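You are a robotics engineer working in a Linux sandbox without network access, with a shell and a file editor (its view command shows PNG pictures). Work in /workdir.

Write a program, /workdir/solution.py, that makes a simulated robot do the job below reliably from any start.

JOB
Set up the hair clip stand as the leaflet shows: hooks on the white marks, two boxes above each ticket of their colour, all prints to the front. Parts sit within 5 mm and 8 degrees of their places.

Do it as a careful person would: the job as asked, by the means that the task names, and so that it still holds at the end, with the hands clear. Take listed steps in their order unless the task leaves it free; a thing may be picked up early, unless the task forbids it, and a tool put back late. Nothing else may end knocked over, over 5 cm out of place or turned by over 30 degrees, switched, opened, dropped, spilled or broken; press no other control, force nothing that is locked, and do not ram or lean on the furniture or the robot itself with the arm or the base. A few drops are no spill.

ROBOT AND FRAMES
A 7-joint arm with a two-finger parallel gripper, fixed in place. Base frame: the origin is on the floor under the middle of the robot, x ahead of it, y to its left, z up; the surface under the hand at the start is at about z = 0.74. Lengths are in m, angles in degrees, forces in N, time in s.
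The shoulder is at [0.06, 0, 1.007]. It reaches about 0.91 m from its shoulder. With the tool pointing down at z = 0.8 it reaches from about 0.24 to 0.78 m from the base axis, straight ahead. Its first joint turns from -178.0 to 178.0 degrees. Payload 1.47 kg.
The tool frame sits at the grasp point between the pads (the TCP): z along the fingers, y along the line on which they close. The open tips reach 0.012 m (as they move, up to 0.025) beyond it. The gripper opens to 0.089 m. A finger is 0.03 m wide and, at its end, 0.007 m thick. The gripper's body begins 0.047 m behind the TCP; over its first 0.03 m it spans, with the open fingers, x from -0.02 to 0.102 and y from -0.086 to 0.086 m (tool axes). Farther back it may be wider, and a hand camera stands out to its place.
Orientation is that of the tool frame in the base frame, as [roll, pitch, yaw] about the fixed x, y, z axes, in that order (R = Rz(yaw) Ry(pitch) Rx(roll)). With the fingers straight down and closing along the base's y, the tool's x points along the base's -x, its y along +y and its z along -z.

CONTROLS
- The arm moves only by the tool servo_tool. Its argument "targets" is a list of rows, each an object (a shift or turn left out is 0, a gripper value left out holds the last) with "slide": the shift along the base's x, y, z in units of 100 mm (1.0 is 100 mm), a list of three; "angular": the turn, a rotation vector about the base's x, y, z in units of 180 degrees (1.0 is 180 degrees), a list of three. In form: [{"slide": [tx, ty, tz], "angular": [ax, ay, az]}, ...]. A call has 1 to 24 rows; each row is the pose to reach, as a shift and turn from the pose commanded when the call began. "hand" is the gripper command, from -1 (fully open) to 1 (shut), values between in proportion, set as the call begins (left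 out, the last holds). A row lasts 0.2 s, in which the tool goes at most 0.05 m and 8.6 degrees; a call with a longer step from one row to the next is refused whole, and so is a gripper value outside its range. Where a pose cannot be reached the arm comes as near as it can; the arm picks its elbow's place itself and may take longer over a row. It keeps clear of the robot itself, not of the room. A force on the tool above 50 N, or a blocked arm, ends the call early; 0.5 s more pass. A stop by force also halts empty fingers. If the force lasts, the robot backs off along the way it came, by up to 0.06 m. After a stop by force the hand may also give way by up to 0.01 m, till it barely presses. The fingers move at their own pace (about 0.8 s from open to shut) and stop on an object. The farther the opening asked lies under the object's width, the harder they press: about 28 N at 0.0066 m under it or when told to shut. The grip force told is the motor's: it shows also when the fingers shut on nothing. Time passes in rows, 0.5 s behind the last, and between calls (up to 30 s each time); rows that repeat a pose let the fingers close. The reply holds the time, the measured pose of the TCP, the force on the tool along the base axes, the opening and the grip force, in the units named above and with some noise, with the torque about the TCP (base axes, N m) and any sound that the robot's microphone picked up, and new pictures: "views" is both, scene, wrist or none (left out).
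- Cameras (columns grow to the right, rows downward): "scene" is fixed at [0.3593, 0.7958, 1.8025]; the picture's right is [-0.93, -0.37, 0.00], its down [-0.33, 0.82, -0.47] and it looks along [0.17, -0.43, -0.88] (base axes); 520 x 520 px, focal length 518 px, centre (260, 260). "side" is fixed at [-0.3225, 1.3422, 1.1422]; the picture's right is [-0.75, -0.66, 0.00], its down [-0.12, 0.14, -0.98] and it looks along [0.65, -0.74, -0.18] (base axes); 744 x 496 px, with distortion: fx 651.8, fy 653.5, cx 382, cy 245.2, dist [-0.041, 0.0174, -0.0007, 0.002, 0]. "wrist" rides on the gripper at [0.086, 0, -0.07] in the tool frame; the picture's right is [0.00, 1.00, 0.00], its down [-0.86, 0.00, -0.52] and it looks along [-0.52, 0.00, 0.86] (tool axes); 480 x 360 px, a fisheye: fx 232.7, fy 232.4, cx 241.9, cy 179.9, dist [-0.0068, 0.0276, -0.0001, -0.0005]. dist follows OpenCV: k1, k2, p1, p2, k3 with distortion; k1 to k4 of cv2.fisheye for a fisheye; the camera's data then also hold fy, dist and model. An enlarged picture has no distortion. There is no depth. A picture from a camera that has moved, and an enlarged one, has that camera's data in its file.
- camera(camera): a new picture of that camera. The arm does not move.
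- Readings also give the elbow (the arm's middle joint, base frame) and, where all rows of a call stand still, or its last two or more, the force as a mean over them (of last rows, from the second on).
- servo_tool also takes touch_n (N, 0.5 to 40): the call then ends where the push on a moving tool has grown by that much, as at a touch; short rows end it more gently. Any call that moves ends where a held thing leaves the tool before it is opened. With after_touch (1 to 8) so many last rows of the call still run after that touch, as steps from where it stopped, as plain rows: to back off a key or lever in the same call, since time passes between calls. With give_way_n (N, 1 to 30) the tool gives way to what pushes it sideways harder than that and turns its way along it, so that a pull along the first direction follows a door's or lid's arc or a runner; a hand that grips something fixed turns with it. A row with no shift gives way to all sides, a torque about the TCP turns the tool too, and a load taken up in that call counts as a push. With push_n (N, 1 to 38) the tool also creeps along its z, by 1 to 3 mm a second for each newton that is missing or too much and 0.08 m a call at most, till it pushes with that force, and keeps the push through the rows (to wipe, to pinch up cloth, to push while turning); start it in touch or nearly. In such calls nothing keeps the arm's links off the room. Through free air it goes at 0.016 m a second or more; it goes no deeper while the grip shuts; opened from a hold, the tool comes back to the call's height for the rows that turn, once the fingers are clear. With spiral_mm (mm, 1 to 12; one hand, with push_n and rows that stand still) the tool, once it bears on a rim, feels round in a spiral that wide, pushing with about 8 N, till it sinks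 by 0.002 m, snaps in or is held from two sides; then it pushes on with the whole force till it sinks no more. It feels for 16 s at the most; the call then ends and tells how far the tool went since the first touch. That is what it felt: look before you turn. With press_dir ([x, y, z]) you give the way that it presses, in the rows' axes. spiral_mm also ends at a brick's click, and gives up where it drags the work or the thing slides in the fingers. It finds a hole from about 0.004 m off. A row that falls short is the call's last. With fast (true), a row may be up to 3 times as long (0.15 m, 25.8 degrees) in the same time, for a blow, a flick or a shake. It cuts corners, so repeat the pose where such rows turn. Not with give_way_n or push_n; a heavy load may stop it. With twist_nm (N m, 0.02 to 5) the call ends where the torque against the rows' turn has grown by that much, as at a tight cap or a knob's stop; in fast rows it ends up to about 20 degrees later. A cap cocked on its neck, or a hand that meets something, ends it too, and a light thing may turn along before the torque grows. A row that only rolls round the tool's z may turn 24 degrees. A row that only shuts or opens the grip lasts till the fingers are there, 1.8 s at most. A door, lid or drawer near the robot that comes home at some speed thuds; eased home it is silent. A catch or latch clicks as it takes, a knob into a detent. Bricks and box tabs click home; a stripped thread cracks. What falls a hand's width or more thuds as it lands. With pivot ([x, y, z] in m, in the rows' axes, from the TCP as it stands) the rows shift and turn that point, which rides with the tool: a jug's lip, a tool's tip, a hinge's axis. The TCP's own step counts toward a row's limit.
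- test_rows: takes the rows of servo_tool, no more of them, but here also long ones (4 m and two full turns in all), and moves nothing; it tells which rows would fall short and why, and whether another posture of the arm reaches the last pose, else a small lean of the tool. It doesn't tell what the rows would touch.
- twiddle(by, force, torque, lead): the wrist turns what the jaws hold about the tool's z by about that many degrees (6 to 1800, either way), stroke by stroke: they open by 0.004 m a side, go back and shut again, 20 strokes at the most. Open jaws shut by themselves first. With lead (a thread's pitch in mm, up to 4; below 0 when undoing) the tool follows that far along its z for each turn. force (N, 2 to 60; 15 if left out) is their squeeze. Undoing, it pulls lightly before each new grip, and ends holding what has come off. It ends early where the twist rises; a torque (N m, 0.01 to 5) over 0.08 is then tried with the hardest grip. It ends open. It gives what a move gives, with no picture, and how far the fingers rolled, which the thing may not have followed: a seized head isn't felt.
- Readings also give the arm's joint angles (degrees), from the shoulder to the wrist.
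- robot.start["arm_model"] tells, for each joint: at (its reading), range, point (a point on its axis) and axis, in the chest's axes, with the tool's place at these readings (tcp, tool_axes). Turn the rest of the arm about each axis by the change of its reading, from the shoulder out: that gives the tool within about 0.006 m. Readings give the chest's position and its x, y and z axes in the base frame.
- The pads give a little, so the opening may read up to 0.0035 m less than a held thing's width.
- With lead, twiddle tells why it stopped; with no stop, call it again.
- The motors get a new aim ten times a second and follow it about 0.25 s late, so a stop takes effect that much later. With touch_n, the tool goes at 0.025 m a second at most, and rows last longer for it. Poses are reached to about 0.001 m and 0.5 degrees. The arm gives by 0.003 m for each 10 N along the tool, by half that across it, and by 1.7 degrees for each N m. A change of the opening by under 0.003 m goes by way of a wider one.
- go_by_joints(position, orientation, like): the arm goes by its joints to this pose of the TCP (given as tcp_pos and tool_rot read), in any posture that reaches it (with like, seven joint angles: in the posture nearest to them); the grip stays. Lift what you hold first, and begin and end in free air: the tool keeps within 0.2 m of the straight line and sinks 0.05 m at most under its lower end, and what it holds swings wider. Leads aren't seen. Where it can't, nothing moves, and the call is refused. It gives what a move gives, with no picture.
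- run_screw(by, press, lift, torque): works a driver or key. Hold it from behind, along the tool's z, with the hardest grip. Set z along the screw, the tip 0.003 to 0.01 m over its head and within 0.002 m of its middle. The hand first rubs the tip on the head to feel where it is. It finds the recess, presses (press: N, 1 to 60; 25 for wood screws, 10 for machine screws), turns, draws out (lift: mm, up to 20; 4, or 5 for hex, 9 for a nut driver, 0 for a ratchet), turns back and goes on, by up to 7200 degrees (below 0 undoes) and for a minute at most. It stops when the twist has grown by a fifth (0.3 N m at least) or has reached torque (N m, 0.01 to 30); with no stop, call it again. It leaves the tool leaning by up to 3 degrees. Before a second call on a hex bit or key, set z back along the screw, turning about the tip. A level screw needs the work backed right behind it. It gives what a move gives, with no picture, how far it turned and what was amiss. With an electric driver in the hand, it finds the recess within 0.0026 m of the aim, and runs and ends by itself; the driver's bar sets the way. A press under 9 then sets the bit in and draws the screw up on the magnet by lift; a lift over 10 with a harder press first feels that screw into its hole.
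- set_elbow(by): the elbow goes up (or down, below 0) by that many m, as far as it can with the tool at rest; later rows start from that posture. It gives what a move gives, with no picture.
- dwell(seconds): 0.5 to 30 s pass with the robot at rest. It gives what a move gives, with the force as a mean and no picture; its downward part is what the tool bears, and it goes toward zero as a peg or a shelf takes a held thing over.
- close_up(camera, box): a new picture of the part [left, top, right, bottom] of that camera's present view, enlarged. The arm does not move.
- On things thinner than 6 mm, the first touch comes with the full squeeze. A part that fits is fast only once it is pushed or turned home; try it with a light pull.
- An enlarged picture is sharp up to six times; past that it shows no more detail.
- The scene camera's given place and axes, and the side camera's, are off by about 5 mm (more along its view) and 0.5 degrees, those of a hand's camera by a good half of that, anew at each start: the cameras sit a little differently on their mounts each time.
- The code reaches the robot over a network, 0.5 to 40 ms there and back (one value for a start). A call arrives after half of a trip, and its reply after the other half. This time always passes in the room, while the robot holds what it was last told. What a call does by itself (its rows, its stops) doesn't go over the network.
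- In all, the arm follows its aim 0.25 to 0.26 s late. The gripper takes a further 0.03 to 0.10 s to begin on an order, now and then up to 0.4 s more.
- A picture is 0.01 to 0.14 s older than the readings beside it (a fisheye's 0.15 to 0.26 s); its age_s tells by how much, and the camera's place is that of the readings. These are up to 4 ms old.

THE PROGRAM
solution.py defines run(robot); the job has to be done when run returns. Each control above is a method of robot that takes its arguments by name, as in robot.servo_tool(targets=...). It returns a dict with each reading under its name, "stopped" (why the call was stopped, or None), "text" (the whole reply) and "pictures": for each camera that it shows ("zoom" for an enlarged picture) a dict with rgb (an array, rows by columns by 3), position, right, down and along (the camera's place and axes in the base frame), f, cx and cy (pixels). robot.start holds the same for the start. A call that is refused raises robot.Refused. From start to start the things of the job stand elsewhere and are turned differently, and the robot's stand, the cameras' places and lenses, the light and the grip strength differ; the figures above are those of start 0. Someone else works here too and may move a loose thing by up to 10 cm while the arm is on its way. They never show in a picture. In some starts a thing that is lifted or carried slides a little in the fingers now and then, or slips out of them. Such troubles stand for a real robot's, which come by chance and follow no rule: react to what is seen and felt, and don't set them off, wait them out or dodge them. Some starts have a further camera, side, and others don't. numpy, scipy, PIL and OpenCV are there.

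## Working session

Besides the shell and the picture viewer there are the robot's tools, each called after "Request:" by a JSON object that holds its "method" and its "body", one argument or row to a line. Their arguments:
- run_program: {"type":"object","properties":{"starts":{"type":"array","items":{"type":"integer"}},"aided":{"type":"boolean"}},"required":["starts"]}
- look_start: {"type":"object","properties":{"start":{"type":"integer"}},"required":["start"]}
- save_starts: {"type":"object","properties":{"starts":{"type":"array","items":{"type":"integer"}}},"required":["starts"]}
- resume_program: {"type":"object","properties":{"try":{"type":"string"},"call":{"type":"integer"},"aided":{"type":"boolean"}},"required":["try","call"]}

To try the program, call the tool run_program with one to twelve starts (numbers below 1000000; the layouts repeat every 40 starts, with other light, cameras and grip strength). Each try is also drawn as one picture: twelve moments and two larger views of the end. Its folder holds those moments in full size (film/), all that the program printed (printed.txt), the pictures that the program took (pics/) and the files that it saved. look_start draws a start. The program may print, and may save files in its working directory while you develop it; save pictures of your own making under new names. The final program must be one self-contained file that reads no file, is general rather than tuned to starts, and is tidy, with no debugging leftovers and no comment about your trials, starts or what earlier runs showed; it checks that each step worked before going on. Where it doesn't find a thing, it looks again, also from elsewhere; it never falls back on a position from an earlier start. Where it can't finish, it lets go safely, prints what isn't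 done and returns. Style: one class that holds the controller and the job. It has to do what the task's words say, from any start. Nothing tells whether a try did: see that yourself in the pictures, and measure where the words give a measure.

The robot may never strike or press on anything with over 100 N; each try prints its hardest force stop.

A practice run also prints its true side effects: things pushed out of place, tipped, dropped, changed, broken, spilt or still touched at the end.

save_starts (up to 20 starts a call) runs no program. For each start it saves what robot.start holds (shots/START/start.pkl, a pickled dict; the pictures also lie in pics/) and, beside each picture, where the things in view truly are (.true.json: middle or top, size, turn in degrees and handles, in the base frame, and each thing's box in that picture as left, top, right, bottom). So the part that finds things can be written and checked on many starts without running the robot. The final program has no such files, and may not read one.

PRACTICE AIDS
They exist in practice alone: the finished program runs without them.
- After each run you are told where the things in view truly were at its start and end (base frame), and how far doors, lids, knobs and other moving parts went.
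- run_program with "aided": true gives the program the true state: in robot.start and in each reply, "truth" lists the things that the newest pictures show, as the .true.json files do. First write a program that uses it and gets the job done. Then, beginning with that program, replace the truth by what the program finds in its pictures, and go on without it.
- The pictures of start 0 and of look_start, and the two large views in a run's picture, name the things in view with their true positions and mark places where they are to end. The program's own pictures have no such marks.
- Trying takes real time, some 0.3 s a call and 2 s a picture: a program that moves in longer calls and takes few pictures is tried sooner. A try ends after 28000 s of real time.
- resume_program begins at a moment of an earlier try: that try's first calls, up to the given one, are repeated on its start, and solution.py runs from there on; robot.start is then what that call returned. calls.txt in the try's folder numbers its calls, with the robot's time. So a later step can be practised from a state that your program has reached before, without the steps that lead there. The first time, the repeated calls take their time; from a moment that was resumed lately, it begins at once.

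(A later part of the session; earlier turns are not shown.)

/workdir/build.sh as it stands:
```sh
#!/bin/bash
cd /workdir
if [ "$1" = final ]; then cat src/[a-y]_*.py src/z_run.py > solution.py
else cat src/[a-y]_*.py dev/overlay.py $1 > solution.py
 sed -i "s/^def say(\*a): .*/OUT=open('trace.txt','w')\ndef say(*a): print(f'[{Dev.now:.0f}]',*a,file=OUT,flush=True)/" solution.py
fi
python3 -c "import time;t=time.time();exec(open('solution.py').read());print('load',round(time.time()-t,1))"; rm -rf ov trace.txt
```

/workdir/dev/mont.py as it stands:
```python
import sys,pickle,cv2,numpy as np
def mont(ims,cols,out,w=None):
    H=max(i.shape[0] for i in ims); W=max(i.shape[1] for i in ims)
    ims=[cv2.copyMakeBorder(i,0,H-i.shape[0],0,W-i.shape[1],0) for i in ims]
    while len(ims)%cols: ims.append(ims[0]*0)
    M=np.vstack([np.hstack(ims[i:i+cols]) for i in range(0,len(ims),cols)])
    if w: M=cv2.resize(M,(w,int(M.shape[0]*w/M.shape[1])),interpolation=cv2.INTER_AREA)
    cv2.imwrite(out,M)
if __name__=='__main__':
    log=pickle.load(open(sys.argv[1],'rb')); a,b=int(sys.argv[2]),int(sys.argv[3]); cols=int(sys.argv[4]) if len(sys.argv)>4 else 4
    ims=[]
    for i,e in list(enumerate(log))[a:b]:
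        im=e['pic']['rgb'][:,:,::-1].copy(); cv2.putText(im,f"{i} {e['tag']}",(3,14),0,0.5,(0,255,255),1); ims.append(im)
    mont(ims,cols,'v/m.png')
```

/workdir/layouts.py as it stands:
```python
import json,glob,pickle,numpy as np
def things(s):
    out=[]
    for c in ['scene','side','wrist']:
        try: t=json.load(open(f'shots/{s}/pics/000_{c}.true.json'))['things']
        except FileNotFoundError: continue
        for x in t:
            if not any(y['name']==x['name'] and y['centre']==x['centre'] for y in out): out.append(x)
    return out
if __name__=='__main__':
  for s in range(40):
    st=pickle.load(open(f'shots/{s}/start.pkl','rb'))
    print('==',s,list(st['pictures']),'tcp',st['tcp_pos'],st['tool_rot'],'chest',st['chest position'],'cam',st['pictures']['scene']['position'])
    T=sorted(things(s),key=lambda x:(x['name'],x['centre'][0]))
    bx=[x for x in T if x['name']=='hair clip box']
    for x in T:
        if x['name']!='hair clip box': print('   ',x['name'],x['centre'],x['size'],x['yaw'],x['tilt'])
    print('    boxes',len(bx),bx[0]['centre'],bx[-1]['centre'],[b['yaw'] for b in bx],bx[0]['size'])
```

```bash
cd /workdir; cat src/g_job.py; cat dev/overlay.py dev/env.py dev/data.py
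```

```text
# ---------------------------------------------------------------- the controller and the job

class HairClipStand:
    """Drives the arm, keeps track of the parts on the table, and does the leaflet's steps.

    A step that goes wrong raises RuntimeError, and is tried again from a new look.
    """

    def __init__(self, robot):
        self.robot, self.arm = robot, read_arm(robot.start)
        self.note(robot.start)
        self.aim = self.tool
        self.camera_on_tool = invert(self.tool) @ read_view(robot.start['pictures']['wrist']).given
        self.mount_error = np.eye(4)
        self.table_rgb = self.table = self.stand = self.held = self.hold = None
        self.parts, self.steps = [], []

    # ------------------------------------------------------------ moving

    def note(self, reply):
        self.tool = shift(*np.multiply(reply['tcp_pos'], 1000)) @ turn('xyz', reply['tool_rot'])
        self.joints, self.opening = np.array(reply['joint angles']), reply['opening'] * 1000
        return reply

    def moved(self, reply):
        """Takes in a move's readings and makes sure that a held part is still there."""
        self.note(reply)
        if self.held:
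            self.held.pose = self.tool @ invert(self.hold)
            if self.opening < 0.5 * self.held_width:
                self.aim, lost, self.held = self.tool, self.held, None
                raise RuntimeError(f'the {lost.kind} slipped out of the fingers')
        return reply['stopped']

    def jump(self, pose, joints):
        """Goes to a pose in free air by the joints, which also ends closest to it."""
        try:
            reply = self.robot.go_by_joints(
                position=list(pose[:3, 3] / 1000), like=list(joints),
                orientation=list(Rotation.from_matrix(pose[:3, :3]).as_euler('xyz', degrees=True)))
        except self.robot.Refused as refusal:
            raise RuntimeError(f'a move was refused: {refusal}') from refusal
        self.aim = pose
        if self.moved(reply) or difference(self.tool, pose)[0] > 6:
            self.aim = self.tool
            raise RuntimeError('a move through free air was stopped')

    def slide(self, poses, touch=None, pace=15.0):
        """Follows straight lines through the poses; with touch (N), tells whether a touch ended it."""
        start, path = self.aim, [self.aim]
        for pose in poses:
            distance, angle = difference(path[-1], pose)
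            count, origin = max(1, int(np.ceil(max(distance / pace, angle / 5)))), path[-1]
            path += [blend(origin, pose, k / count) for k in range(1, count + 1)]
        rows = [{'slide': list((pose[:3, 3] - start[:3, 3]) / 100),
                 'angular': list(to_step(pose @ invert(start))[3:] / np.pi)} for pose in path[1:25]]
        reply = self.robot.servo_tool(targets=rows, **({'touch_n': touch} if touch else {}))
        self.aim = path[len(rows)]
        if self.moved(reply):
            passed = [blend(a, b, share) for a, b in zip(path, path[1:]) for share in np.linspace(0, 1, 30)]
            self.aim = min(passed, key=lambda pose: np.linalg.norm(pose[:3, 3] - self.tool[:3, 3]))
            if not touch:
                raise RuntimeError('the hand met something on its way')
            return True
        return self.slide(path[25:], touch, pace) if len(path) > 25 else False

    def line_up(self, pose):
        """Comes to a nearby pose as exactly as the arm can."""
        for _ in range(3):
            self.jump(pose, self.joints)
            distance, angle = difference(self.tool, pose)
            if distance < 0.8 and angle < 0.3:
                break

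    def set_opening(self, opening):
        hand = float(np.clip(1 - opening / 44.5, -1, 1))
        self.note(self.robot.servo_tool(targets=[{}], hand=hand))

    def obstacles(self, but=None):
        """The table, the robot's own column and every part that is not in the hand."""
        x, y, z = self.arm.shoulder
        room = solids(np.eye(4), [block(-1500, 1500, -1500, 1500, TABLE_Z - 100, TABLE_Z),
                                  block(x - 80, x + 80, y - 80, y + 80, TABLE_Z, z + 70)])
        others = [solids(part.pose, part.shape.body) for part in self.parts if part not in (but, self.held)]
        return tuple(map(np.concatenate, zip(room, *others)))

    def leeway(self, joints):
        """Tool poses for rows of joint angles, and the least gap of hand, load and arm at each."""
        poses, obstacles = forward(self.arm, joints)[0], self.obstacles()
        gaps = np.minimum(clearance(poses, hand_blocks(self.opening), obstacles),
                          arm_clearance(self.arm, joints, obstacles))
        if self.held:
            gaps = np.minimum(gaps, clearance(poses @ invert(self.hold), self.held.shape.body, obstacles))
        return poses, gaps

    def way_margin(self, stops):
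        """How much more room than needed a way by the joints through these postures leaves."""
        weights = np.array([1, 1, 1, 1, 0.4, 0.4, 0.25]) / 1.2
        joints = np.concatenate([np.linspace(a, b, int(np.abs((b - a) * weights).max()) + 2)
                                 for a, b in zip(stops, stops[1:])])
        poses, gaps = self.leeway(joints)
        needed = np.full(len(gaps), 30.0)
        for end in (0, -1):
            away = np.linalg.norm(poses[:, :3, 3] - poses[end, :3, 3], axis=1)
            needed = np.minimum(needed, gaps[end] - 0.3 * abs(gaps[end]) + 0.1 * away)
        return (gaps - needed).min()

    def raised(self, joints, height):
        """A posture with the tool lifted to a height, and drawn in as far as the reach asks."""
        pose = forward(self.arm, joints[None])[0][0]
        inward = unit((self.arm.shoulder - pose[:3, 3]) * [1, 1, 0])
        options = np.array([shift(*inward * pull + [0, 0, max(0, height - pose[2, 3])]) @ pose
                            for pull in (0, 25, 50, 100, 150, 200, 250)])
        found, strain = inverse(self.arm, options, np.tile(joints, (len(options), 1)))
        usable = np.isfinite(strain) & (np.abs(found - joints).max(1) < 90)
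        return found[usable.argmax()] if usable.any() else joints

    def travel(self, pose, joints):
        """Goes to a pose by the lowest way that keeps clear of everything known."""
        ways = [[self.joints, joints]]
        for height in TABLE_Z + np.array([160, 220, 280, 340, 400, 460]):
            if self.way_margin(ways[-1]) >= 0:
                break
            up, over = self.raised(self.joints, height), self.raised(joints, height)
            for way in ([self.joints, up, joints], [self.joints, over, joints], [self.joints, up, over, joints]):
                ways.append(way)
                if self.way_margin(way) >= 0:
                    break
        way = max(ways, key=self.way_margin)
        if self.way_margin(way) < -15:
            raise RuntimeError('there is no clear way')
        stops = []
        for a, b in zip(way, way[1:]):
            stops += list(np.linspace(a, b, int(np.ceil(np.abs(b - a)[:6].max() / 75 - 0.01)) + 1)[1:])
        for stop in stops[:-1]:
            self.jump(forward(self.arm, stop[None])[0][0], stop)
        self.jump(pose, joints)

    # ------------------------------------------------------------ looking

    def wrist_view(self, picture):
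        view = read_view(picture)
        view.camera, view.tool, view.opening = view.given @ self.mount_error, self.tool, self.opening
        return view

    def look(self):
        """A picture from the hand, once the arm has come to rest."""
        reply = self.robot.servo_tool(targets=[{}], views='wrist')
        self.moved(reply)
        return self.wrist_view(reply['pictures']['wrist'])

    def zoom(self, view, points, margin=12.0):
        """An enlarged picture of the points in the view just taken."""
        pixels, size = project(view, points), np.array(view.rgb.shape[1::-1])
        half = np.clip(np.ptp(pixels, axis=0).max() / 2 + margin, 40, 120)
        centre = np.clip((pixels.min(0) + pixels.max(0)) / 2, half, size - half)
        reply = self.robot.close_up(camera='wrist', box=[float(edge) for edge in np.r_[centre - half, centre + half]])
        return self.wrist_view(reply['pictures']['zoom'])

    def look_at(self, target, heading, tilt, distance):
        """Looks at a point from as nearly as it can the given way: heading and tilt of the line of sight."""
        options = list(itertools.product((0, -25, 25, -50, 50, 180), (0, -12, -24, 10), range(0, 360, 45), (1, 1.25)))
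        sights = np.array([turn('z', heading + swing) @ turn('y', -tilt - nod) @ DOWN for swing, nod, _, _ in options])
        poses = np.array([shift(*target) @ sight @ turn('z', 90 + roll) @ shift(z=-distance * scale)
                          for sight, (_, _, roll, scale) in zip(sights, options)]) @ invert(self.camera_on_tool)
        lean = np.degrees(np.arccos(np.clip(-poses[:, 2, 2], -1, 1)))
        costs = (np.degrees(np.arccos(np.clip(sights[:, :3, 2] @ sights[0, :3, 2], -1, 1))) / 6 + lean / 25
                 + [4 * (scale - 1) for *_, scale in options])
        usable = (lean < 65) & (clearance(poses, hand_blocks(self.opening), self.obstacles()) > 25)
        poses, costs = poses[usable], costs[usable]
        joints, strain = postures(self.arm, poses)
        costs += strain + np.abs(joints - self.joints).max(1) / 150
        costs[arm_clearance(self.arm, joints, self.obstacles()) < 20] = np.inf
        if not np.isfinite(costs).any():
            raise RuntimeError('there is no place to look from')
        self.travel(poses[costs.argmin()], joints[costs.argmin()])
        return self.look()

    def heading_of(self, point):
        return np.degrees(np.arctan2(*(point - self.arm.shoulder)[1::-1]))

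    def read_colours(self, views, covered=()):
        for view in views:
            if not hasattr(view, 'colours'):
                view.colours = colour_maps(view.rgb, self.table_rgb)
            view.open = open_pixels(view, covered)

    def others(self, part):
        return [other for other in self.parts if other is not part]

    def of_kind(self, *kinds):
        return [part for part in self.parts if part.kind in kinds]

    # ------------------------------------------------------------ finding the parts

    def find(self, views, kind, colour=None, wanted=1, centre=None, radius=None):
        """The best few places of a kind of part that are not taken by a known one."""
        if centre is None:
            centre, radius = (self.table.min(0) + self.table.max(0)) / 2, np.ptp(self.table, axis=0).max() / 2
        taken = [part for part in self.parts if HOLDERS.get(kind) != part.kind and HOLDERS.get(part.kind) != kind]

        def allowed(places):
            free = on_table(places, self.table, -40 if kind == 'leaflet' else -10)
            return free & (distance_to(places + [0, 0, 5], bodies_of(taken)).min(-1) > 4) if taken else free

        found = [part for rest in RESTS.get(kind, [np.eye(4)])
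                 for part in candidates(views, kind, colour, rest, centre, radius, allowed, 2 + 2 * wanted)]
        for part in found:
            fit_edges([part], views, SLACKS.get(kind, STANDING), self.of_kind('stand', 'hook holder'))
        best = []
        for part in sorted(found, key=lambda part: -part.score - part.support):
            if part.score + part.support > 0.9 and all(apart(part, other) for other in best):
                best.append(part)
        return best[:wanted]

    def sweep(self):
        """Pictures of the whole table from an arc high above it."""
        scene = read_view(self.robot.start['pictures']['scene'])
        green = table_pixels(scene.rgb)
        self.table_rgb = np.median(scene.rgb[green], axis=0)
        rays = np.c_[(np.argwhere(green)[::20, ::-1] - scene.centre) / scene.focal, np.ones(green.sum())[::20]]
        rays = rays @ scene.camera[:3, :3].T
        points = scene.camera[:3, 3] + rays * (TABLE_Z - scene.camera[2, 3]) / rays[:, 2:]
        right, left = np.percentile([self.heading_of(point) for point in points], [2, 98])
        views = []
        for heading in np.linspace(left - 10, right + 10, 5):
            pose = (shift(*self.arm.shoulder[:2]) @ turn('z', heading) @ shift(440, 0, TABLE_Z + 400)
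                    @ turn('y', -35) @ turn('z', 180) @ DOWN)
            self.travel(pose, postures(self.arm, [pose])[0][0])
            views.append(self.look())
        self.table_rgb = np.median(np.concatenate([view.rgb[table_pixels(view.rgb)] for view in views]), axis=0)
        return views

    def survey(self):
        """Finds the things on the table, measures the stand and reads its tickets."""
        views = self.sweep()
        self.read_colours(views)
        self.table = table_outline(views)
        for kind in ('stand', 'leaflet'):
            self.parts += self.find(views, kind)
            self.read_colours(views, self.parts)
        self.stand, = self.of_kind('stand')
        for leaflet in self.of_kind('leaflet'):
            if leaflet.pose[:3, 1] @ (leaflet.pose[:3, 3] - self.arm.shoulder) < 0:
                leaflet.pose = leaflet.pose @ turn('z', 180)
        tickets = self.study_stand(views)
        for kind in ('carton', 'hook holder', 'sign'):
            self.parts += self.find(views, kind)
        for sign in self.of_kind('sign'):
            self.parts += self.find(views, 'sign holder', centre=middle_of(sign), radius=130)
            self.turn_to_print(sign, views)
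        for kind in ('bar holder', 'bar'):
            self.parts += self.find(views, kind)
        for colour in BOX_COLOURS:
            self.parts += self.find(views, 'box', colour, wanted=2)
        for holder in self.of_kind('hook holder'):
            close = self.look_around(middle_of(holder), 230)
            self.read_colours(close, self.of_kind('stand'))
            self.parts.remove(holder)
            self.parts += self.find(close, 'hook holder', centre=middle_of(holder), radius=30) or [holder]
            self.parts += self.find(close, 'hook', wanted=3, centre=middle_of(holder), radius=170)
        return tickets

    def look_around(self, target, distance):
        """Pictures of a place from three sides."""
        return [self.look_at(target, self.heading_of(target) + swing, 22, distance) for swing in (70, 180, -70)]

    def study_stand(self, far_views):
        """Measures the stand, and with it the hand camera's true place; returns the tickets' colours."""
        target, views = apply(self.stand.pose, [0, 0, 70]), []
        front = np.degrees(np.arctan2(self.stand.pose[1, 1], self.stand.pose[0, 1]))
        for swing in sorted((0, 90, 180, 270), key=lambda swing: (self.heading_of(target) - front - swing) % 360):
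            views.append(self.look_at(target, front + swing, 30, 330))
        self.mount_error = fit_edges([self.stand], views + far_views, [10, 10, 1, 0.05, 0.05, 5],
                                     mount_slack=[3, 3, 4, 0.4, 0.4, 0.4], reaches=(8, 6, 4, 3, 2, 1.5, 1, 1, 1))
        view = self.look_at(apply(self.stand.pose, [0, -72, 25]), front, 35, 230)
        return dict(zip(MARKS, BOX_COLOURS))

    def turn_to_print(self, part, views):
        pass

    # ------------------------------------------------------------ planning a grasp

    def chain(self, poses):
        """Postures for rows of poses that follow each other closely, and each row's worst strain."""
        joints, strain = postures(self.arm, poses[:, 0])
        every, obstacles = [joints], self.obstacles()
        for column in range(1, poses.shape[1]):
            following, more = inverse(self.arm, poses[:, column], joints)
            strain = np.where(np.abs(following - joints).max(1) < 60, np.maximum(strain, more), np.inf)
            every.append(following)
        strain[arm_clearance(self.arm, joints, obstacles) < 5] = np.inf
        return np.stack(every, 1), strain

    def plan(self, part, route):
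        """The best grip with which the part can be both picked up and taken along the route."""
        best = None
        around, besides = self.obstacles(), self.obstacles(but=part)
        for grips in GRIPS[part.kind]:
            picks = part.pose @ grips.reaches
            wrists = np.linalg.norm(picks[:, :3, 3] - 150 * picks[:, :3, 2] - self.arm.shoulder, axis=1)
            order = [i for i in np.argsort(grips.costs) if picks[i, 2, 2] < -0.5 and wrists[i] < 745]
            for first in range(0, len(order), 120):
                batch = np.array(order[first:first + 120])
                if best and best.cost < grips.costs[batch[0]]:
                    break
                gaps = np.min([clearance(picks[batch] @ shift(z=-back), hand_blocks(grips.opening), around, 8)
                               for back in (0, 12, 30, BACK_OFF)]
                              + [clearance(pose @ grips.holds[batch], hand_blocks(grips.width + 2 * RELEASE_GAP), besides, 8)
                                 for pose in route], axis=0)
                batch, gaps = batch[gaps > 1.2], gaps[gaps > 1.2]
                if not len(batch):
                    continue
                pick, hold = picks[batch], grips.holds[batch]
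                at_pick, strain = self.chain(np.stack(
                    [pick, pick @ shift(z=-BACK_OFF), shift(z=LIFTS[part.kind]) @ pick], 1))
                at_place, more = self.chain(np.stack(
                    [route[0] @ hold, route[-1] @ hold, route[-1] @ hold @ shift(z=-BACK_OFF)], 1))
                costs = grips.costs[batch] + strain + more + 1.5 * np.maximum(0, 6 / gaps - 1)
                i = costs.argmin()
                if costs[i] < (best.cost if best else np.inf):
                    best = Record(cost=costs[i], gap=gaps[i], grips=grips, hold=hold[i], reach=grips.reaches[batch[i]],
                                  hover_joints=at_pick[i, 1], place_joints=at_place[i, 0])
        return best

    # ------------------------------------------------------------ picking and placing

    def measure(self, part, slack):
        """Looks at a part from where the hand is, and tells whether it is about where it was."""
        view, before = self.look(), part.pose
        views = [view, self.zoom(view, apply(part.pose, part.shape.points))]
        fit_edges([part], views, slack, self.others(part))
        if part.support < 0.5:
            part.pose = before
        return part.support >= 0.5

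    def pick(self, part, step):
        for _ in range(4):
            plan = self.plan(part, route_for(step, self.stand))
            if not plan:
                raise RuntimeError(f'there is no way to grip the {part.kind}')
            before = part.pose
            self.travel(part.pose @ plan.reach @ shift(z=-BACK_OFF), plan.hover_joints)
            if not self.measure(part, SLACKS.get(part.kind, STANDING)):
                raise RuntimeError(f'the {part.kind} is not where it was')
            if difference(before, part.pose)[0] < 5:
                break
        grasp = part.pose @ plan.reach
        self.set_opening(plan.grips.opening)
        self.line_up(grasp @ shift(z=-25))
        if self.slide([grasp], touch=5) and difference(self.tool, grasp)[0] > 2:
            raise RuntimeError(f'the fingers met something beside the {part.kind}')
        self.set_opening(0)
        if not -4.5 < self.opening - plan.grips.width < 3:
            raise RuntimeError(f'the fingers did not close on the {part.kind}')
        self.held, self.held_width, self.hold = part, plan.grips.width, plan.hold
        self.slide([shift(z=LIFTS[part.kind]) @ self.aim], pace=12)
        return plan

    def place(self, part, step, plan):
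        self.travel(route_for(step, self.stand)[0] @ self.hold, plan.place_joints)
        view = self.look()
        views = [view, self.zoom(view, apply(part.pose, part.shape.points))]
        fit_edges([part], views, [5, 0.2, 5, 0.2, 5, 0.2], self.others(part), axes=self.tool[:3, :3])
        self.hold = invert(part.pose) @ self.tool
        fit_edges([self.stand], views, [3, 3, 0.1, 0.02, 0.02, 2], self.others(self.stand))
        route = [pose @ self.hold for pose in route_for(step, self.stand)]
        self.line_up(route[1])
        self.slide(route[2:-1] + [shift(z=-1.5) @ route[-1]], touch=8, pace=5)
        if difference(self.tool, route[-1])[0] > 4:
            raise RuntimeError(f'the {part.kind} did not go in')
        self.held = None
        self.set_opening(plan.grips.width + 2 * RELEASE_GAP)
        self.slide([self.aim @ shift(z=-BACK_OFF)], pace=12)
        self.set_opening(89)
        self.measure(part, [3, 3, 2, 3, 3, 3])
        part.mounted, step.part = True, part

    def list_steps(self, tickets):
        """The leaflet's steps, in their order."""
        bar = Record(kind='bar', colour=None, part=None)
        hooks = [Record(kind='hook', colour=None, part=None, base=bar, x=x) for x in (MARKS[0], MARKS[2], MARKS[1])]
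        boxes = [Record(kind='box', colour=tickets[hook.x], part=None, base=hook, y=y) for y in ROWS for hook in hooks]
        return [bar, *hooks, *boxes, Record(kind='sign', colour=None, part=None)]

    def run(self):
        self.steps = self.list_steps(self.survey())
        for step in self.steps:
            part = max((part for part in self.of_kind(step.kind) if part.colour == step.colour and not part.mounted),
                       key=lambda part: middle_of(part)[2])
            self.place(part, step, self.pick(part, step))


# ================= development overlay
import pickle, time, os, traceback
exec(open('/workdir/dev/data.py').read())
LOG=[]
_fit=fit_edges
def say(*a): print(f'[{Dev.now:.0f}]',*a,flush=True)
def fit_edges(parts,views,slack,others=(),**kw):
    before=[p.pose for p in parts]; m=_fit(parts,views,slack,others,**kw)
    if not Dev.quiet:
        for p,b in zip(parts,before):
            d=to_step(invert(b)@p.pose); say('  fit',brief(p),'d',np.round(d[:3],1),np.round(np.degrees(d[3:]),1),'v',[v.n for v in views])
        LOG.append(('fit',[v.n for v in views],[(p.kind,p.pose,p.colour) for p in parts],[(p.kind,p.pose,p.colour) for p in others],[v.camera for v in views]))
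    return m
class Dev(HairClipStand):
    now=0; quiet=False; views=[]
    def note(s,r):
        Dev.now=r['time_s']; s.force=r['contact_force']
        if r['stopped']: say('  stopped:',r['stopped'][:110],r['contact_force'])
        for l in r['text'].split('\n'):
            if 'sound' in l or 'heard' in l: say('  ',l)
        return super().note(r)
    def wrist_view(s,pic):
        v=super().wrist_view(pic); v.n=len(Dev.views); Dev.views.append(Record(**vars(v))); return v
    def find(s,views,kind,*a,**k):
        Dev.quiet=True
        try: out=super().find(views,kind,*a,**k)
        finally: Dev.quiet=False
        for p in out: say('found',brief(p),f'c={p.score:.2f}')
        if not out: say('found no',kind)
        LOG.append(('find',[v.n for v in views],[(p.kind,p.pose,p.colour) for p in out],[],[v.camera for v in views]))
        return out
    def jump(s,pose,q):
        q0=s.joints; super().jump(pose,q); e=to_step(invert(pose)@s.tool)
        if np.abs(s.joints-q).max()>12 or np.linalg.norm(e[:3])>1.2: say('  jump',np.round(q),'got',np.round(s.joints),'err',np.round(e[:3],1),np.round(np.degrees(e[3:]),2))
    def slide(s,poses,touch=None,**k):
        r=super().slide(poses,touch,**k)
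        if touch:
            F=s.stand.pose[:3,:3].T; say('  slide touch' if r else '  slide free','end-goal',np.round(F@(s.tool[:3,3]-poses[-1][:3,3]),1),'F',np.round(F@s.force,1))
        return r
    def set_opening(s,o):
        super().set_opening(o)
        if o==0: say('  grip',s.opening,'F',s.force)
    def plan(s,part,*a,**k):
        t=time.time(); p=super().plan(part,*a,**k)
        if p: say('plan',part.kind,part.colour or '',f'cost {p.cost:.1f} gap {p.gap:.1f}',np.round(p.reach[:3,3]),np.round(p.reach[:3,2],2),np.round(p.hover_joints),np.round(p.place_joints),f'{time.time()-t:.1f}s')
        else: say('no plan',brief(part))
        return p
def run(robot):
    t=time.time(); job=Dev(robot)
    try: job.run()
    except Exception: print(traceback.format_exc()[-900:])
    try:
        r=robot.camera(camera='scene'); T=r.get('truth')
    except Exception: pass
    say('mount',np.round(to_step(job.mount_error)*[1,1,1,1e3,1e3,1e3],1),f'real {time.time()-t:.0f}s')
    for v in Dev.views: v.rgb=cv2.imencode('.jpg',v.rgb,[cv2.IMWRITE_JPEG_QUALITY,97,cv2.IMWRITE_JPEG_SAMPLING_FACTOR,cv2.IMWRITE_JPEG_SAMPLING_FACTOR_444])[1]
    pickle.dump(dict(views=Dev.views,log=LOG,table=job.table,table_rgb=job.table_rgb,mount=job.mount_error,parts=[(p.kind,p.pose,p.colour) for p in job.parts]),open('log.pkl','wb'))
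import glob,time
for _f in sorted(glob.glob('/workdir/src/[a-y]_*.py')): exec(compile(open(_f).read(),_f,'exec'))
exec(open('/workdir/dev/data.py').read())
import pickle,glob,json,sys
sys.path.insert(0,'/workdir'); sys.path.insert(0,'/workdir/dev')
from mont import mont
from layouts import things
def truth_of(s,log):
    T=[]
    for x in [x for r in log for x in r.get('truth',[])]+things(s%40):
        if not any(y['name']==x['name'] and y['centre']==x['centre'] for y in T): T.append(x)
    return T
def surveys():
    for f in sorted(glob.glob('/workdir/runs/01[01]_start*/survey.pkl'),key=lambda f:int(f.split('start')[1].split('/')[0])):
        s=int(f.split('start')[1].split('/')[0]); log=pickle.load(open(f,'rb')); yield s,log,truth_of(s,log)
def tool_of(r):
    T=shift(*np.multiply(r['tcp_pos'],1000)); T[:3,:3]=Rotation.from_euler('xyz',r['tool_rot'],degrees=True).as_matrix(); return T
def view_of(r):
    v=read_view(r['pictures']['wrist']); v.tool=tool_of(r); v.opening=r['opening']*1000; return v
NAMES={'peg stand':'stand','hook bar':'bar','header sign':'sign','bar hook':'hook','hair clip box':'box','slotted carton':'carton'}
def true_parts(T):
    out=[]
    for x in T:
        k=NAMES.get(x['name'],x['name'])
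        if k not in SHAPES: continue
        m=SHAPES[k].middle if k!='hook' else np.array([0,-40.5,-15])
        out.append(new_part(k,shift(*np.multiply(x['centre'],1000))@turn('z',x['yaw'])@turn('x',x['tilt'])@shift(*-m)))
    return out
def overlay(v,parts,sc=2,box=None,occl=True):
    h,w=v.rgb.shape[:2]; x0,y0,x1,y1=box or (0,0,w,h)
    im=cv2.resize((255*(v.rgb[y0:y1,x0:x1,::-1]/255)**.75).astype(np.uint8),None,fx=sc,fy=sc,interpolation=cv2.INTER_CUBIC)
    for p in parts:
        P=outline(v,p)[0]
        if occl: P=P[in_sight(v,P,parts)]
        for u in project(v,P)-[x0,y0]:
            if np.abs(u).max()<3000: cv2.circle(im,tuple(((u+.5)*sc*8-4).astype(int)),8,(0,0,255) if p.kind!='box' else (0,255,255),-1,cv2.LINE_AA,3)
    return im
def brief(p):
    e=Rotation.from_matrix(p.pose[:3,:3]).as_euler('xyz',degrees=True)
    return f"{p.kind}{'/'+p.colour if p.colour else ''} {np.round(middle_of(p),1)} {np.round(e,1)} s={getattr(p,'support',0):.2f}/{getattr(p,'seen',0)}"
np.set_printoptions(precision=2,suppress=True,linewidth=200)
```

```bash
cd /workdir; ./build.sh
```

```text
load 0.6
```

Request:
{"method": "run_program", "body": {
  "starts": [20,12]
}}

```text
start 20: the program ran to its end; ended at 226 s after 161 calls; force stops 0; side effects: none; picture: runs/012_start20/film.png
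truly, at the start (base frame, m): peg stand middle [0.481, 0.221, 0.85], turned 86.0 degrees; hook bar middle [0.421, 0.612, 0.755], turned 2.0 degrees; header sign middle [0.461, -0.23, 0.775], turned -173.0 degrees; bar hook middle [0.395, 0.466, 0.773], turned -7.0 degrees; hair clip box middle [0.358, -0.124, 0.794], turned -72.0 degrees; hair clip box middle [0.484, -0.084, 0.794], turned -72.0 degrees; bar hook middle [0.449, 0.46, 0.773], turned -7.0 degrees; hair clip box middle [0.316, -0.138, 0.794], turned -72.0 degrees; hair clip box middle [0.442, -0.097, 0.794], turned -72.0 degrees; bar hook middle [0.504, 0.454, 0.773], turned -7.0 degrees; hair clip box middle [0.4, -0.111, 0.794], turned -72.0 degrees; hair clip box middle [0.526, -0.07, 0.794], turned -72.0 degrees
truly, at the end (base frame, m): peg stand middle [0.481, 0.221, 0.85], turned 86.0 degrees; hook bar middle [0.451, 0.224, 0.901], turned -94.0 degrees; header sign middle [0.461, -0.23, 0.775], turned -173.0 degrees; bar hook middle [0.486, 0.133, 0.898], turned 86.0 degrees; hair clip box middle [0.486, 0.133, 0.853], turned -94.0 degrees; hair clip box middle [0.484, -0.084, 0.794], turned -72.0 degrees; bar hook middle [0.497, 0.304, 0.898], turned 86.0 degrees; hair clip box middle [0.316, -0.138, 0.794], turned -72.0 degrees; hair clip box middle [0.442, -0.097, 0.794], turned -72.0 degrees; bar hook middle [0.491, 0.217, 0.898], turned 86.0 degrees; hair clip box middle [0.497, 0.305, 0.853], turned 86.0 degrees; hair clip box middle [0.526, -0.07, 0.794], turned -72.0 degrees; hook holder middle [0.453, 0.488, 0.762], turned -7.0 degrees; bar holder middle [0.421, 0.612, 0.745], turned 2.0 degrees; leaflet middle [0.837, 0.533, 0.873], turned -90.0 degrees
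Traceback (most recent call last):
  File "solution.py", line 1121, in run
    try: job.run()
         ~~~~~~~^^
  File "solution.py", line 1068, in run
    self.place(part, step, self.pick(part, step))
                           ~~~~~~~~~^^^^^^^^^^^^
  File "solution.py", line 1018, in pick
    raise RuntimeError(f'there is no way to grip the {part.kind}')
RuntimeError: there is no way to grip the box

start 12: the program ran to its end; ended at 147 s after 101 calls; force stops 0; side effects: none; picture: runs/012_start12/film.png
truly, at the start (base frame, m): peg stand middle [0.525, 0.159, 0.85], turned -137.0 degrees; hook bar middle [0.419, 0.554, 0.755], turned 3.0 degrees; header sign middle [0.438, -0.305, 0.775], turned -155.0 degrees; bar hook middle [0.372, 0.419, 0.773], turned 7.0 degrees; hair clip box middle [0.364, -0.123, 0.794], turned -96.0 degrees; hair clip box middle [0.496, -0.137, 0.794], turned -96.0 degrees; bar hook middle [0.427, 0.425, 0.773], turned 7.0 degrees; hair clip box middle [0.321, -0.119, 0.794], turned -96.0 degrees; hair clip box middle [0.452, -0.132, 0.794], turned -96.0 degrees; bar hook middle [0.482, 0.431, 0.773], turned 7.0 degrees; hair clip box middle [0.408, -0.128, 0.794], turned -96.0 degrees; hair clip box middle [0.539, -0.141, 0.794], turned -96.0 degrees; slotted carton middle [0.43, -0.13, 0.756], turned -96.0 degrees; sign holder middle [0.438, -0.305, 0.75], turned 25.0 degrees
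truly, at the end (base frame, m): peg stand middle [0.525, 0.159, 0.85], turned -137.0 degrees; hook bar middle [0.546, 0.137, 0.901], turned 43.0 degrees; header sign middle [0.438, -0.305, 0.775], turned -155.0 degrees; bar hook middle [0.372, 0.418, 0.774], turned 7.0 degrees; hair clip box middle [0.364, -0.123, 0.794], turned -96.0 degrees; hair clip box middle [0.496, -0.137, 0.794], turned -96.0 degrees; bar hook middle [0.582, 0.225, 0.901], turned -137.0 degrees; hair clip box middle [0.321, -0.119, 0.794], turned -96.0 degrees; hair clip box middle [0.452, -0.132, 0.794], turned -96.0 degrees; bar hook middle [0.458, 0.111, 0.9], turned -137.0 degrees; hair clip box middle [0.408, -0.128, 0.794], turned -96.0 degrees; hair clip box middle [0.539, -0.141, 0.794], turned -96.0 degrees; hook holder middle [0.423, 0.454, 0.762], turned 7.0 degrees; bar holder middle [0.419, 0.553, 0.745], turned 3.0 degrees; leaflet middle [0.726, 0.556, 0.873], turned -85.0 degrees
Traceback (most recent call last):
  File "solution.py", line 1121, in run
    try: job.run()
         ~~~~~~~^^
  File "solution.py", line 1068, in run
    self.place(part, step, self.pick(part, step))
                           ~~~~~~~~~^^^^^^^^^^^^
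  File "solution.py", line 1034, in pick
    self.slide([shift(z=LIFTS[part.kind]) @ self.aim], pace=12)
    ~~~~~~~~~~^^^^^^^^^^^^^^^^^^^^^^^^^^^^^^^^^^^^^^^^^^^^^^^^^
  File "solution.py", line 1107, in slide
    r=super().slide(poses,touch,**k)
  File "solution.py", line 736, in slide
    if self.moved(reply):
       ~~~~~~~~~~^^^^^^^
  File "solution.py", line 709, in moved
    raise RuntimeError(f'the {lost.kind} slipped out of the fingers')
RuntimeError: the hook slipped out of the fingers
```

```bash
cd /workdir; cat runs/012_start20/trace.txt; echo; cat runs/012_start12/trace.txt
```

```text
[13] found stand [482.2 220.3 842.2] [-0.1  0.1 86.4] s=0.79/1675 c=0.96
[13] found leaflet [755.9 533.  740.4] [  0.    0.1 -89.9] s=0.72/529 c=0.74
[29]   fit stand [480.8 220.1 849.5] [-0.   0.1 86.4] s=0.81/3682 d [-0.1  1.5  7.3] [ 0.1 -0.1  0. ] v [5, 6, 7, 8, 0, 1, 2, 3, 4]
[32] found carton [ 420.7 -105.6  757.2] [  0.  -0. 108.] s=0.85/346 c=1.28
[32] found hook holder [451.9 490.6 760.8] [-0.  -0.1 -6.5] s=0.62/643 c=1.22
[32] found sign [ 461.4 -230.3  776.6] [ 0.1 -0.   6.8] s=0.84/243 c=0.71
[32] found sign holder [ 460.1 -230.7  749.6] [   0.    -0.  -173.3] s=0.83/255 c=1.15
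[32] found bar holder [420.6 612.4 742.4] [-0.  -0.   2.3] s=0.81/396 c=0.99
[32] found bar [420.1 612.3 754.7] [  -0.1    0.1 -177.8] s=0.84/1152 c=0.63
[32] found box/pink [484.9 -85.3 795.2] [  0.1  -0.  109.3] s=0.85/187 c=0.74
[32] found box/pink [ 358.6 -125.6  795.4] [  0.1   0.1 108.9] s=0.73/462 c=0.71
[32] found box/purple [ 316.5 -139.3  795.6] [ -0.   -0.  -70.8] s=0.74/423 c=0.70
[32] found box/purple [441.5 -97.5 794.4] [  0.    0.  -72.9] s=0.69/194 c=0.68
[32] found box/orange [525.8 -70.8 795.2] [  0.2  -0.1 107. ] s=0.69/401 c=0.80
[32] found box/orange [ 399.2 -112.5  795.6] [  0.1  -0.  -72.7] s=0.69/377 c=0.72
[52] found hook holder [452.3 489.5 762.6] [-0.1 -0.  -6.6] s=0.63/519 c=1.29
[52] found hook [503.5 453.3 774.3] [ 0.1  0.4 -6.5] s=0.88/334 c=1.20
[52] found hook [394.  466.  774.3] [ 0.2 -0.3 -6.9] s=0.83/312 c=1.17
[52] found hook [448.8 459.7 774.3] [ 0.2  0.2 -6.6] s=0.80/358 c=1.14
[52] plan bar  cost 2.0 gap 5.0 [ 3.  0. 25.] [-0.17  0.   -0.98] [  63.   51.    0.   64.  -10.   61. -115.] [ 33.   2.   0. 110.  -8.  74. -51.] 0.1s
[55]   fit bar [420.6 611.8 755.6] [  -0.1   -0.  -178.1] s=0.77/353 d [-0.5  0.5  0.9] [ 0.  -0.1 -0.3] v [13, 14]
[59]   slide free end-goal [-0.1  0.2 -0.5] F [-0.2 -0.6  0.3]
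[60]   grip 8.0 F [0.7, -0.8, 0.7]
[67]   fit bar [462.9 220.7 966.5] [-0.1  0.4 86.6] s=0.97/133 d [-1.   0.1  0.3] [-0.   0.2  0.2] v [15, 16]
[67]   fit stand [481.  220.4 849.5] [ 0.   0.1 86.5] s=0.88/314 d [ 0.2 -0.1 -0. ] [ 0. -0.  0.] v [15, 16]
[69]   jump [ 34.   3.  -0. 116.  -8.  68. -49.] got [ 34.   3.  -0. 116.  -8.  68. -49.] err [ 1.1  0.1 -0.5] [ 0.17  0.05 -0.02]
[70]   jump [ 34.   3.  -0. 116.  -8.  68. -49.] got [ 34.   3.  -0. 116.  -8.  68. -49.] err [ 1.1  0.1 -0.5] [ 0.17  0.05 -0.02]
[71]   slide free end-goal [ 1.3 -0.7  2. ] F [-0.3  0.8  3.1]
[77]   fit bar [451.6 222.9 901.4] [-0.5  0.6 86.4] s=0.95/372 d [-0.6 -0.3  0.1] [-0.6  0.5 -0. ] v [17, 18]
[77] plan hook  cost 1.8 gap 5.0 [-0.  0. 14.] [ 0.  0. -1.] [  56.   32.    0.   90.   -0.   57. -117.] [ 20. -12.   0. 127.  -0.  65. 113.] 0.0s
[81]   fit hook [395.  465.9 773.3] [ 0.1 -0.  -6.7] s=0.83/224 d [ 0.9  0.1 -1.1] [-0.1  0.3  0.2] v [19, 20]
[85]   slide free end-goal [ 0.1 -0.2 -0.3] F [-0.5 -0.2  0.4]
[86]   grip 15.5 F [-0.5, -0.4, -0.3]
[96]   fit hook [487.1 136.7 951.9] [-0.1  1.9 86.8] s=0.80/164 d [ 1.7  0.1 -0.9] [-0.1  1.8  0.1] v [21, 22]
[96]   fit stand [481.  220.2 849.5] [ 0.   0.1 86.5] s=0.80/483 d [-0.1 -0.   0. ] [ 0. -0.  0.] v [21, 22]
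[100]   slide free end-goal [-0.5  0.2  0.1] F [ 0.7  0.8 -0.9]
[105]   fit hook [486.1 133.4 898.1] [ 1.5 -0.1 86.3] s=0.79/228 d [-1.6 -0.3 -0.6] [ 1.7 -0.2 -0.1] v [23, 24]
[105] plan hook  cost 1.8 gap 5.0 [-0.  0. 14.] [ 0.  0. -1.] [  52.   38.    0.   81.    0.   61. -122.] [ 38.   6.   0. 108.  -0.  67. 131.] 0.0s
[112]   fit hook [449.4 459.4 773.3] [ 0.2  0.5 -6.4] s=0.85/228 d [ 0.6 -0.3 -1. ] [-0.   0.3  0.2] v [25, 26]
[117]   slide free end-goal [ 0.1  0.  -0.9] F [-0.4  0.6 -0.3]
[118]   grip 15.7 F [0.6, 0.7, 0.0]
[128]   fit hook [497.  305.8 952. ] [-0.1  0.6 86.9] s=0.72/166 d [ 0.9 -0.1 -0.6] [-0.1  0.6  0.2] v [27, 28]
[128]   fit stand [480.8 219.9 849.5] [ 0.   0.1 86.5] s=0.85/213 d [-0.3  0.2 -0. ] [ 0.  0. -0.] v [27, 28]
[131]   slide free end-goal [1.  0.2 0.1] F [0.2 0.1 2.2]
[136]   fit hook [496.7 305.2 897.7] [ 1.   2.3 85.9] s=0.82/230 d [-0.1 -0.3 -1.2] [ 1.   2.3 -0.5] v [29, 30]
[136] plan hook  cost 1.8 gap 5.0 [-0.  0. 14.] [ 0.  0. -1.] [  48.   46.    0.   68.    0.   67. -126.] [ 30.  -4.   0. 119.  -0.  65. 123.] 0.2s
[144]   fit hook [504.2 452.2 772.5] [ 0.9  0.3 -6.2] s=0.84/222 d [ 0.6 -1.3 -1.2] [ 0.8 -0.   0.2] v [31, 32]
[148]   slide free end-goal [-0.3 -0.1 -1.1] F [ 0.  -0.3 -0.7]
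[149]   grip 15.5 F [0.4, -0.9, -0.5]
[155]   jump [37. 22.  5. 79. -3. 79. -1.] got [39. 22.  2. 79. -2. 79. -1.] err [-0.8  0.9  0.7] [-0.14 -0.23  0.05]
[159]   fit hook [492.2 222.  952.1] [-0.   1.7 86.5] s=0.81/162 d [ 2.1  0.  -0.5] [-0.   1.5 -0. ] v [33, 34]
[159]   fit stand [481.  220.3 849.5] [ 0.   0.1 86.3] s=0.82/365 d [ 0.3 -0.2 -0. ] [ 0.   0.  -0.1] v [33, 34]
[162]   slide free end-goal [-0.5 -0.3 -0.5] F [ 0.2  0.3 -0.4]
[167]   fit hook [491.  217.8 897.9] [ 1.8  1.7 86.4] s=0.81/232 d [-1.7  0.2  0.2] [ 1.6  1.5 -0.2] v [35, 36]
[167] plan box pink cost 1.9 gap 5.0 [-0.  1. 74.] [ 0.    0.17 -0.98] [-18. -13.   0. 145.  -7.  56. -32.] [ 13.  21.   0. 102.   3.  67.  15.] 0.1s
[173]   fit box/pink [ 357.  -125.4  794.3] [  0.2   0.1 108.2] s=0.88/252 d [ 0.8  1.6 -1.1] [ 0.1  0.  -0.7] v [37, 38]
[177]   slide free end-goal [-0.2  0.8  0.4] F [-0.6 -0.   0.4]
[179]   grip 54.9 F [0.1, -0.2, 2.3]
[188]   fit box/pink [564.  127.3 862.2] [-2.3 -0.2 86.4] s=0.77/236 d [-0. -3. -1.] [-2.3 -0.3 -0. ] v [39, 40]
[188]   fit stand [479.8 220.2 849.5] [ 0.   0.1 86.4] s=0.88/293 d [-0.1  1.2  0. ] [-0. -0.  0.] v [39, 40]
[192]   slide free end-goal [-0.1 -0.9  1.3] F [1.  0.4 0.7]
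[197]   fit box/pink [485.3 132.3 852.7] [-1.   1.  86.6] s=0.93/316 d [-1.9 -3.2  0.6] [-0.8  1.   0.2] v [41, 42]
[197] plan box orange cost 1.4 gap 6.0 [-0. -0. 75.] [ 0.  0. -1.] [-18. -14.   0. 147.   0.  47. 144.] [30. 28.  0. 92. -0. 60. 34.] 0.3s
[202]   fit box/orange [ 400.1 -110.9  794.4] [  0.1   0.  -72. ] s=0.86/272 d [-1.3  1.4 -1.2] [0.1 0.1 0.7] v [43, 44]
[207]   slide free end-goal [-0.6  0.  -0.9] F [ 0.  -0.3 -0.3]
[208]   grip 55.1 F [0.7, -0.1, -0.6]
[216]   jump [30. 28.  0. 92. -0. 60. 34.] got [29. 28.  1. 92. -1. 60. 34.] err [ 0.  -0.6 -1.2] [-0.15  0.02 -0.14]
[217]   fit box/orange [574.3 299.7 863.1] [-4.3 -0.1 86.5] s=0.84/236 d [-0.3 -4.4  0.5] [-4.4 -0.4 -0. ] v [45, 46]
[217]   fit stand [479.8 219.9 849.5] [ 0.   0.1 86.6] s=0.86/145 d [-0.3  0.   0. ] [-0.   0.   0.2] v [45, 46]
[221]   slide free end-goal [ 0.5 -0.6  1.7] F [0.8 0.4 1.6]
[226]   fit box/orange [495.6 303.9 852.4] [-1.7  1.8 86.5] s=0.96/316 d [-3.2 -3.9  0.5] [-1.5  1.7  0. ] v [47, 48]
[226] no plan box/purple [ 316.5 -139.3  795.6] [ -0.   -0.  -70.8] s=0.74/423
[226] mount [ 0.7 -0.2 -6.9 -1.9 -2.8 -1.3] real 237s

[16] found stand [522.1 161.5 849. ] [  -0.4    0.2 -137.4] s=0.61/2127 c=0.91
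[16] found leaflet [643.1 553.6 742.3] [  0.   -0.2 -83.9] s=0.51/538 c=0.74
[32]   fit stand [524.4 158.6 849.6] [  -0.1    0.  -137.3] s=0.81/4317 d [0.5 4.2 0.6] [ 0.2 -0.1  0.1] v [5, 6, 7, 8, 0, 1, 2, 3, 4]
[39] found carton [ 429.4 -130.6  755.5] [ -0.    0.1 -95.9] s=0.77/301 c=1.13
[39] found hook holder [422.3 456.4 761.7] [-0.  -0.1  6.8] s=0.64/581 c=1.17
[39] found sign [ 438.9 -305.9  774.2] [-0.1  0.  25.1] s=0.76/226 c=0.63
[39] found sign holder [ 438.3 -305.   749.7] [   0.    -0.  -155.1] s=0.83/240 c=1.31
[39] found bar holder [418.1 555.7 742.9] [-0.  -0.1  2.9] s=0.79/413 c=1.04
[39] found bar [417.5 555.  755.5] [  -0.1    0.1 -177.2] s=0.76/1181 c=0.60
[39] found box/pink [ 495.4 -138.2  794. ] [  0.   -0.  -96.8] s=0.78/300 c=0.87
[39] found box/pink [ 363.6 -122.6  795.4] [  0.   -0.  -93.4] s=0.65/399 c=0.54
[39] found box/purple [ 452.7 -132.6  795.6] [ -0.2   0.  -96.8] s=0.73/318 c=0.82
[39] found box/purple [ 320.8 -120.1  794.3] [ -0.1  -0.  -95. ] s=0.67/455 c=0.47
[39] found box/orange [ 542.8 -136.4  793.6] [ 0.1 -0.  85.7] s=0.52/511 c=0.86
[39] found box/orange [ 408.1 -126.6  795.3] [  0.   -0.  -94.2] s=0.72/355 c=0.54
[58] found hook holder [422.9 455.1 762. ] [-0.2  0.   6.8] s=0.72/538 c=1.24
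[58] found hook [481.1 431.3 773.7] [ 0.4 -0.   6.5] s=0.84/321 c=1.13
[58] found hook [426.1 425.  774. ] [-0.3 -0.6  6.3] s=0.79/353 c=1.16
[58] found hook [371.3 418.7 773.6] [-0.1 -0.1  6.5] s=0.79/307 c=1.11
[58] plan bar  cost 1.3 gap 6.0 [-0.  0. 26.] [ 0.  0. -1.] [57. 45.  0. 73.  0. 62. 54.] [ 17.   5.   0. 107.   0.  68. -26.] 0.1s
[65]   fit bar [418.5 553.9 756.1] [  -0.1    0.1 -177.1] s=0.81/345 d [-0.9  1.1  0.6] [-0.   0.   0.1] v [13, 14]
[71]   slide free end-goal [ 0.   0.2 -0.2] F [ 0.8  0.5 -0.1]
[72]   grip 8.1 F [1.1, 0.6, -0.1]
[74]   jump [56. 42.  2. 67. -2. 70. 55.] got [56. 42.  3. 68. -2. 70. 55.] err [-0.7  0.7  1.1] [-0.07 -0.1  -0.08]
[78]   fit bar [537.  144.8 965.1] [  -0.4   -0.4 -137.3] s=1.00/116 d [ 0.2  0.2 -0.1] [-0.  -0.3 -0.1] v [15, 16]
[78]   fit stand [524.7 158.1 849.6] [  -0.1    0.  -137.2] s=0.82/404 d [ 0.1  0.6 -0. ] [0.  0.  0.1] v [15, 16]
[81]   slide free end-goal [-1.  -0.1  2.5] F [ 0.9 -0.8  3.4]
[86]   fit bar [545.6 136.5 901.3] [  -0.    -0.2 -137.3] s=0.89/343 d [ 0.2 -0.2 -0.5] [ 0.2 -0.2  0.1] v [17, 18]
[86] plan hook  cost 1.8 gap 5.0 [-0.  0. 14.] [ 0.  0. -1.] [  52.   29.    0.   96.   -1.   55. -133.] [ 19.  21.   0.  87.   0.  72. -23.] 0.1s
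[91]   fit hook [427.2 425.2 773.1] [ 0.6 -0.4  6.9] s=0.81/220 d [ 0.7 -0.2 -0.3] [0.9 0.1 0.6] v [19, 20]
[94]   slide free end-goal [-0.4 -0.2  0.5] F [ 0.1 -0.2  0.1]
[96]   grip 15.7 F [-0.4, 0.6, -0.9]
[102]   fit hook [579.9 222.5 952.3] [   0.1    2.2 -137. ] s=0.89/166 d [ 1.7  0.  -0.9] [ 0.1  2.1 -0. ] v [21, 22]
[102]   fit stand [524.7 158.4 849.6] [  -0.1    0.  -137.3] s=0.79/560 d [-0.1 -0.2 -0. ] [ 0.  -0.  -0.1] v [21, 22]
[106]   slide free end-goal [0.  0.3 0.8] F [-0.1 -0.6 -0.4]
[110]   fit hook [581.  223.2 898.6] [  -0.4    2.2 -137.8] s=0.86/218 d [ 1.1  0.1 -2. ] [-0.1  2.1 -0.6] v [23, 24]
[110] plan hook  cost 1.8 gap 5.0 [-0.  0. 14.] [ 0.  0. -1.] [  48.   36.    0.   83.    0.   60. -138.] [ 10.  -8.   0. 123.   0.  65. -32.] 0.1s
[115]   fit hook [481.8 431.6 772.6] [0.2 0.1 6.6] s=0.83/230 d [ 0.7  0.3 -1.2] [-0.2  0.1  0.2] v [25, 26]
[120]   slide free end-goal [-0.  -0.4  0. ] F [-0.6  0.2 -1.2]
[121]   grip 15.8 F [-0.1, -0.5, 0.1]
[127]   fit hook [454.7 106.6 950. ] [   0.2    1.6 -137.3] s=0.79/164 d [ 2.9  0.1 -3.3] [ 0.1  1.6 -0.1] v [27, 28]
[127]   fit stand [524.4 158.3 849.5] [  -0.1    0.  -137.3] s=0.77/219 d [ 0.3 -0.1 -0. ] [0.  0.  0.1] v [27, 28]
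[130]   slide free end-goal [-0.6 -0.6  0.4] F [-0.5  0.2  2.1]
[135]   fit hook [457.2 109.6 897.3] [   1.2    2.9 -137.6] s=0.84/224 d [ 0.   0.1 -1.7] [ 1.2  2.5 -0.4] v [29, 30]
[135] plan hook  cost 1.8 gap 5.0 [-0.  0. 14.] [ 0.  0. -1.] [  56.   22.    0.  106.   -0.   52. -130.] [ 16.   6.   0. 107.   0.  67. -27.] 0.1s
[139]   fit hook [372.1 418.2 773.7] [-0.3 -0.1  6.1] s=0.84/224 d [ 1.1 -0.5 -0.1] [-0.2  0.  -0.4] v [31, 32]
[144]   slide free end-goal [-0.9  0.7 -0.2] F [-0.   0.4  0.1]
[145]   grip 15.7 F [-0.3, 0.1, 0.8]
[147]   stopped: stopped in row 6: the held thing left the tool; the commanded pose is now the measured one [0.1, 0.5, 0.6]
[147] mount [ 0.3 -0.6 -0.9  2.2  8.1 -0.6] real 139s
```

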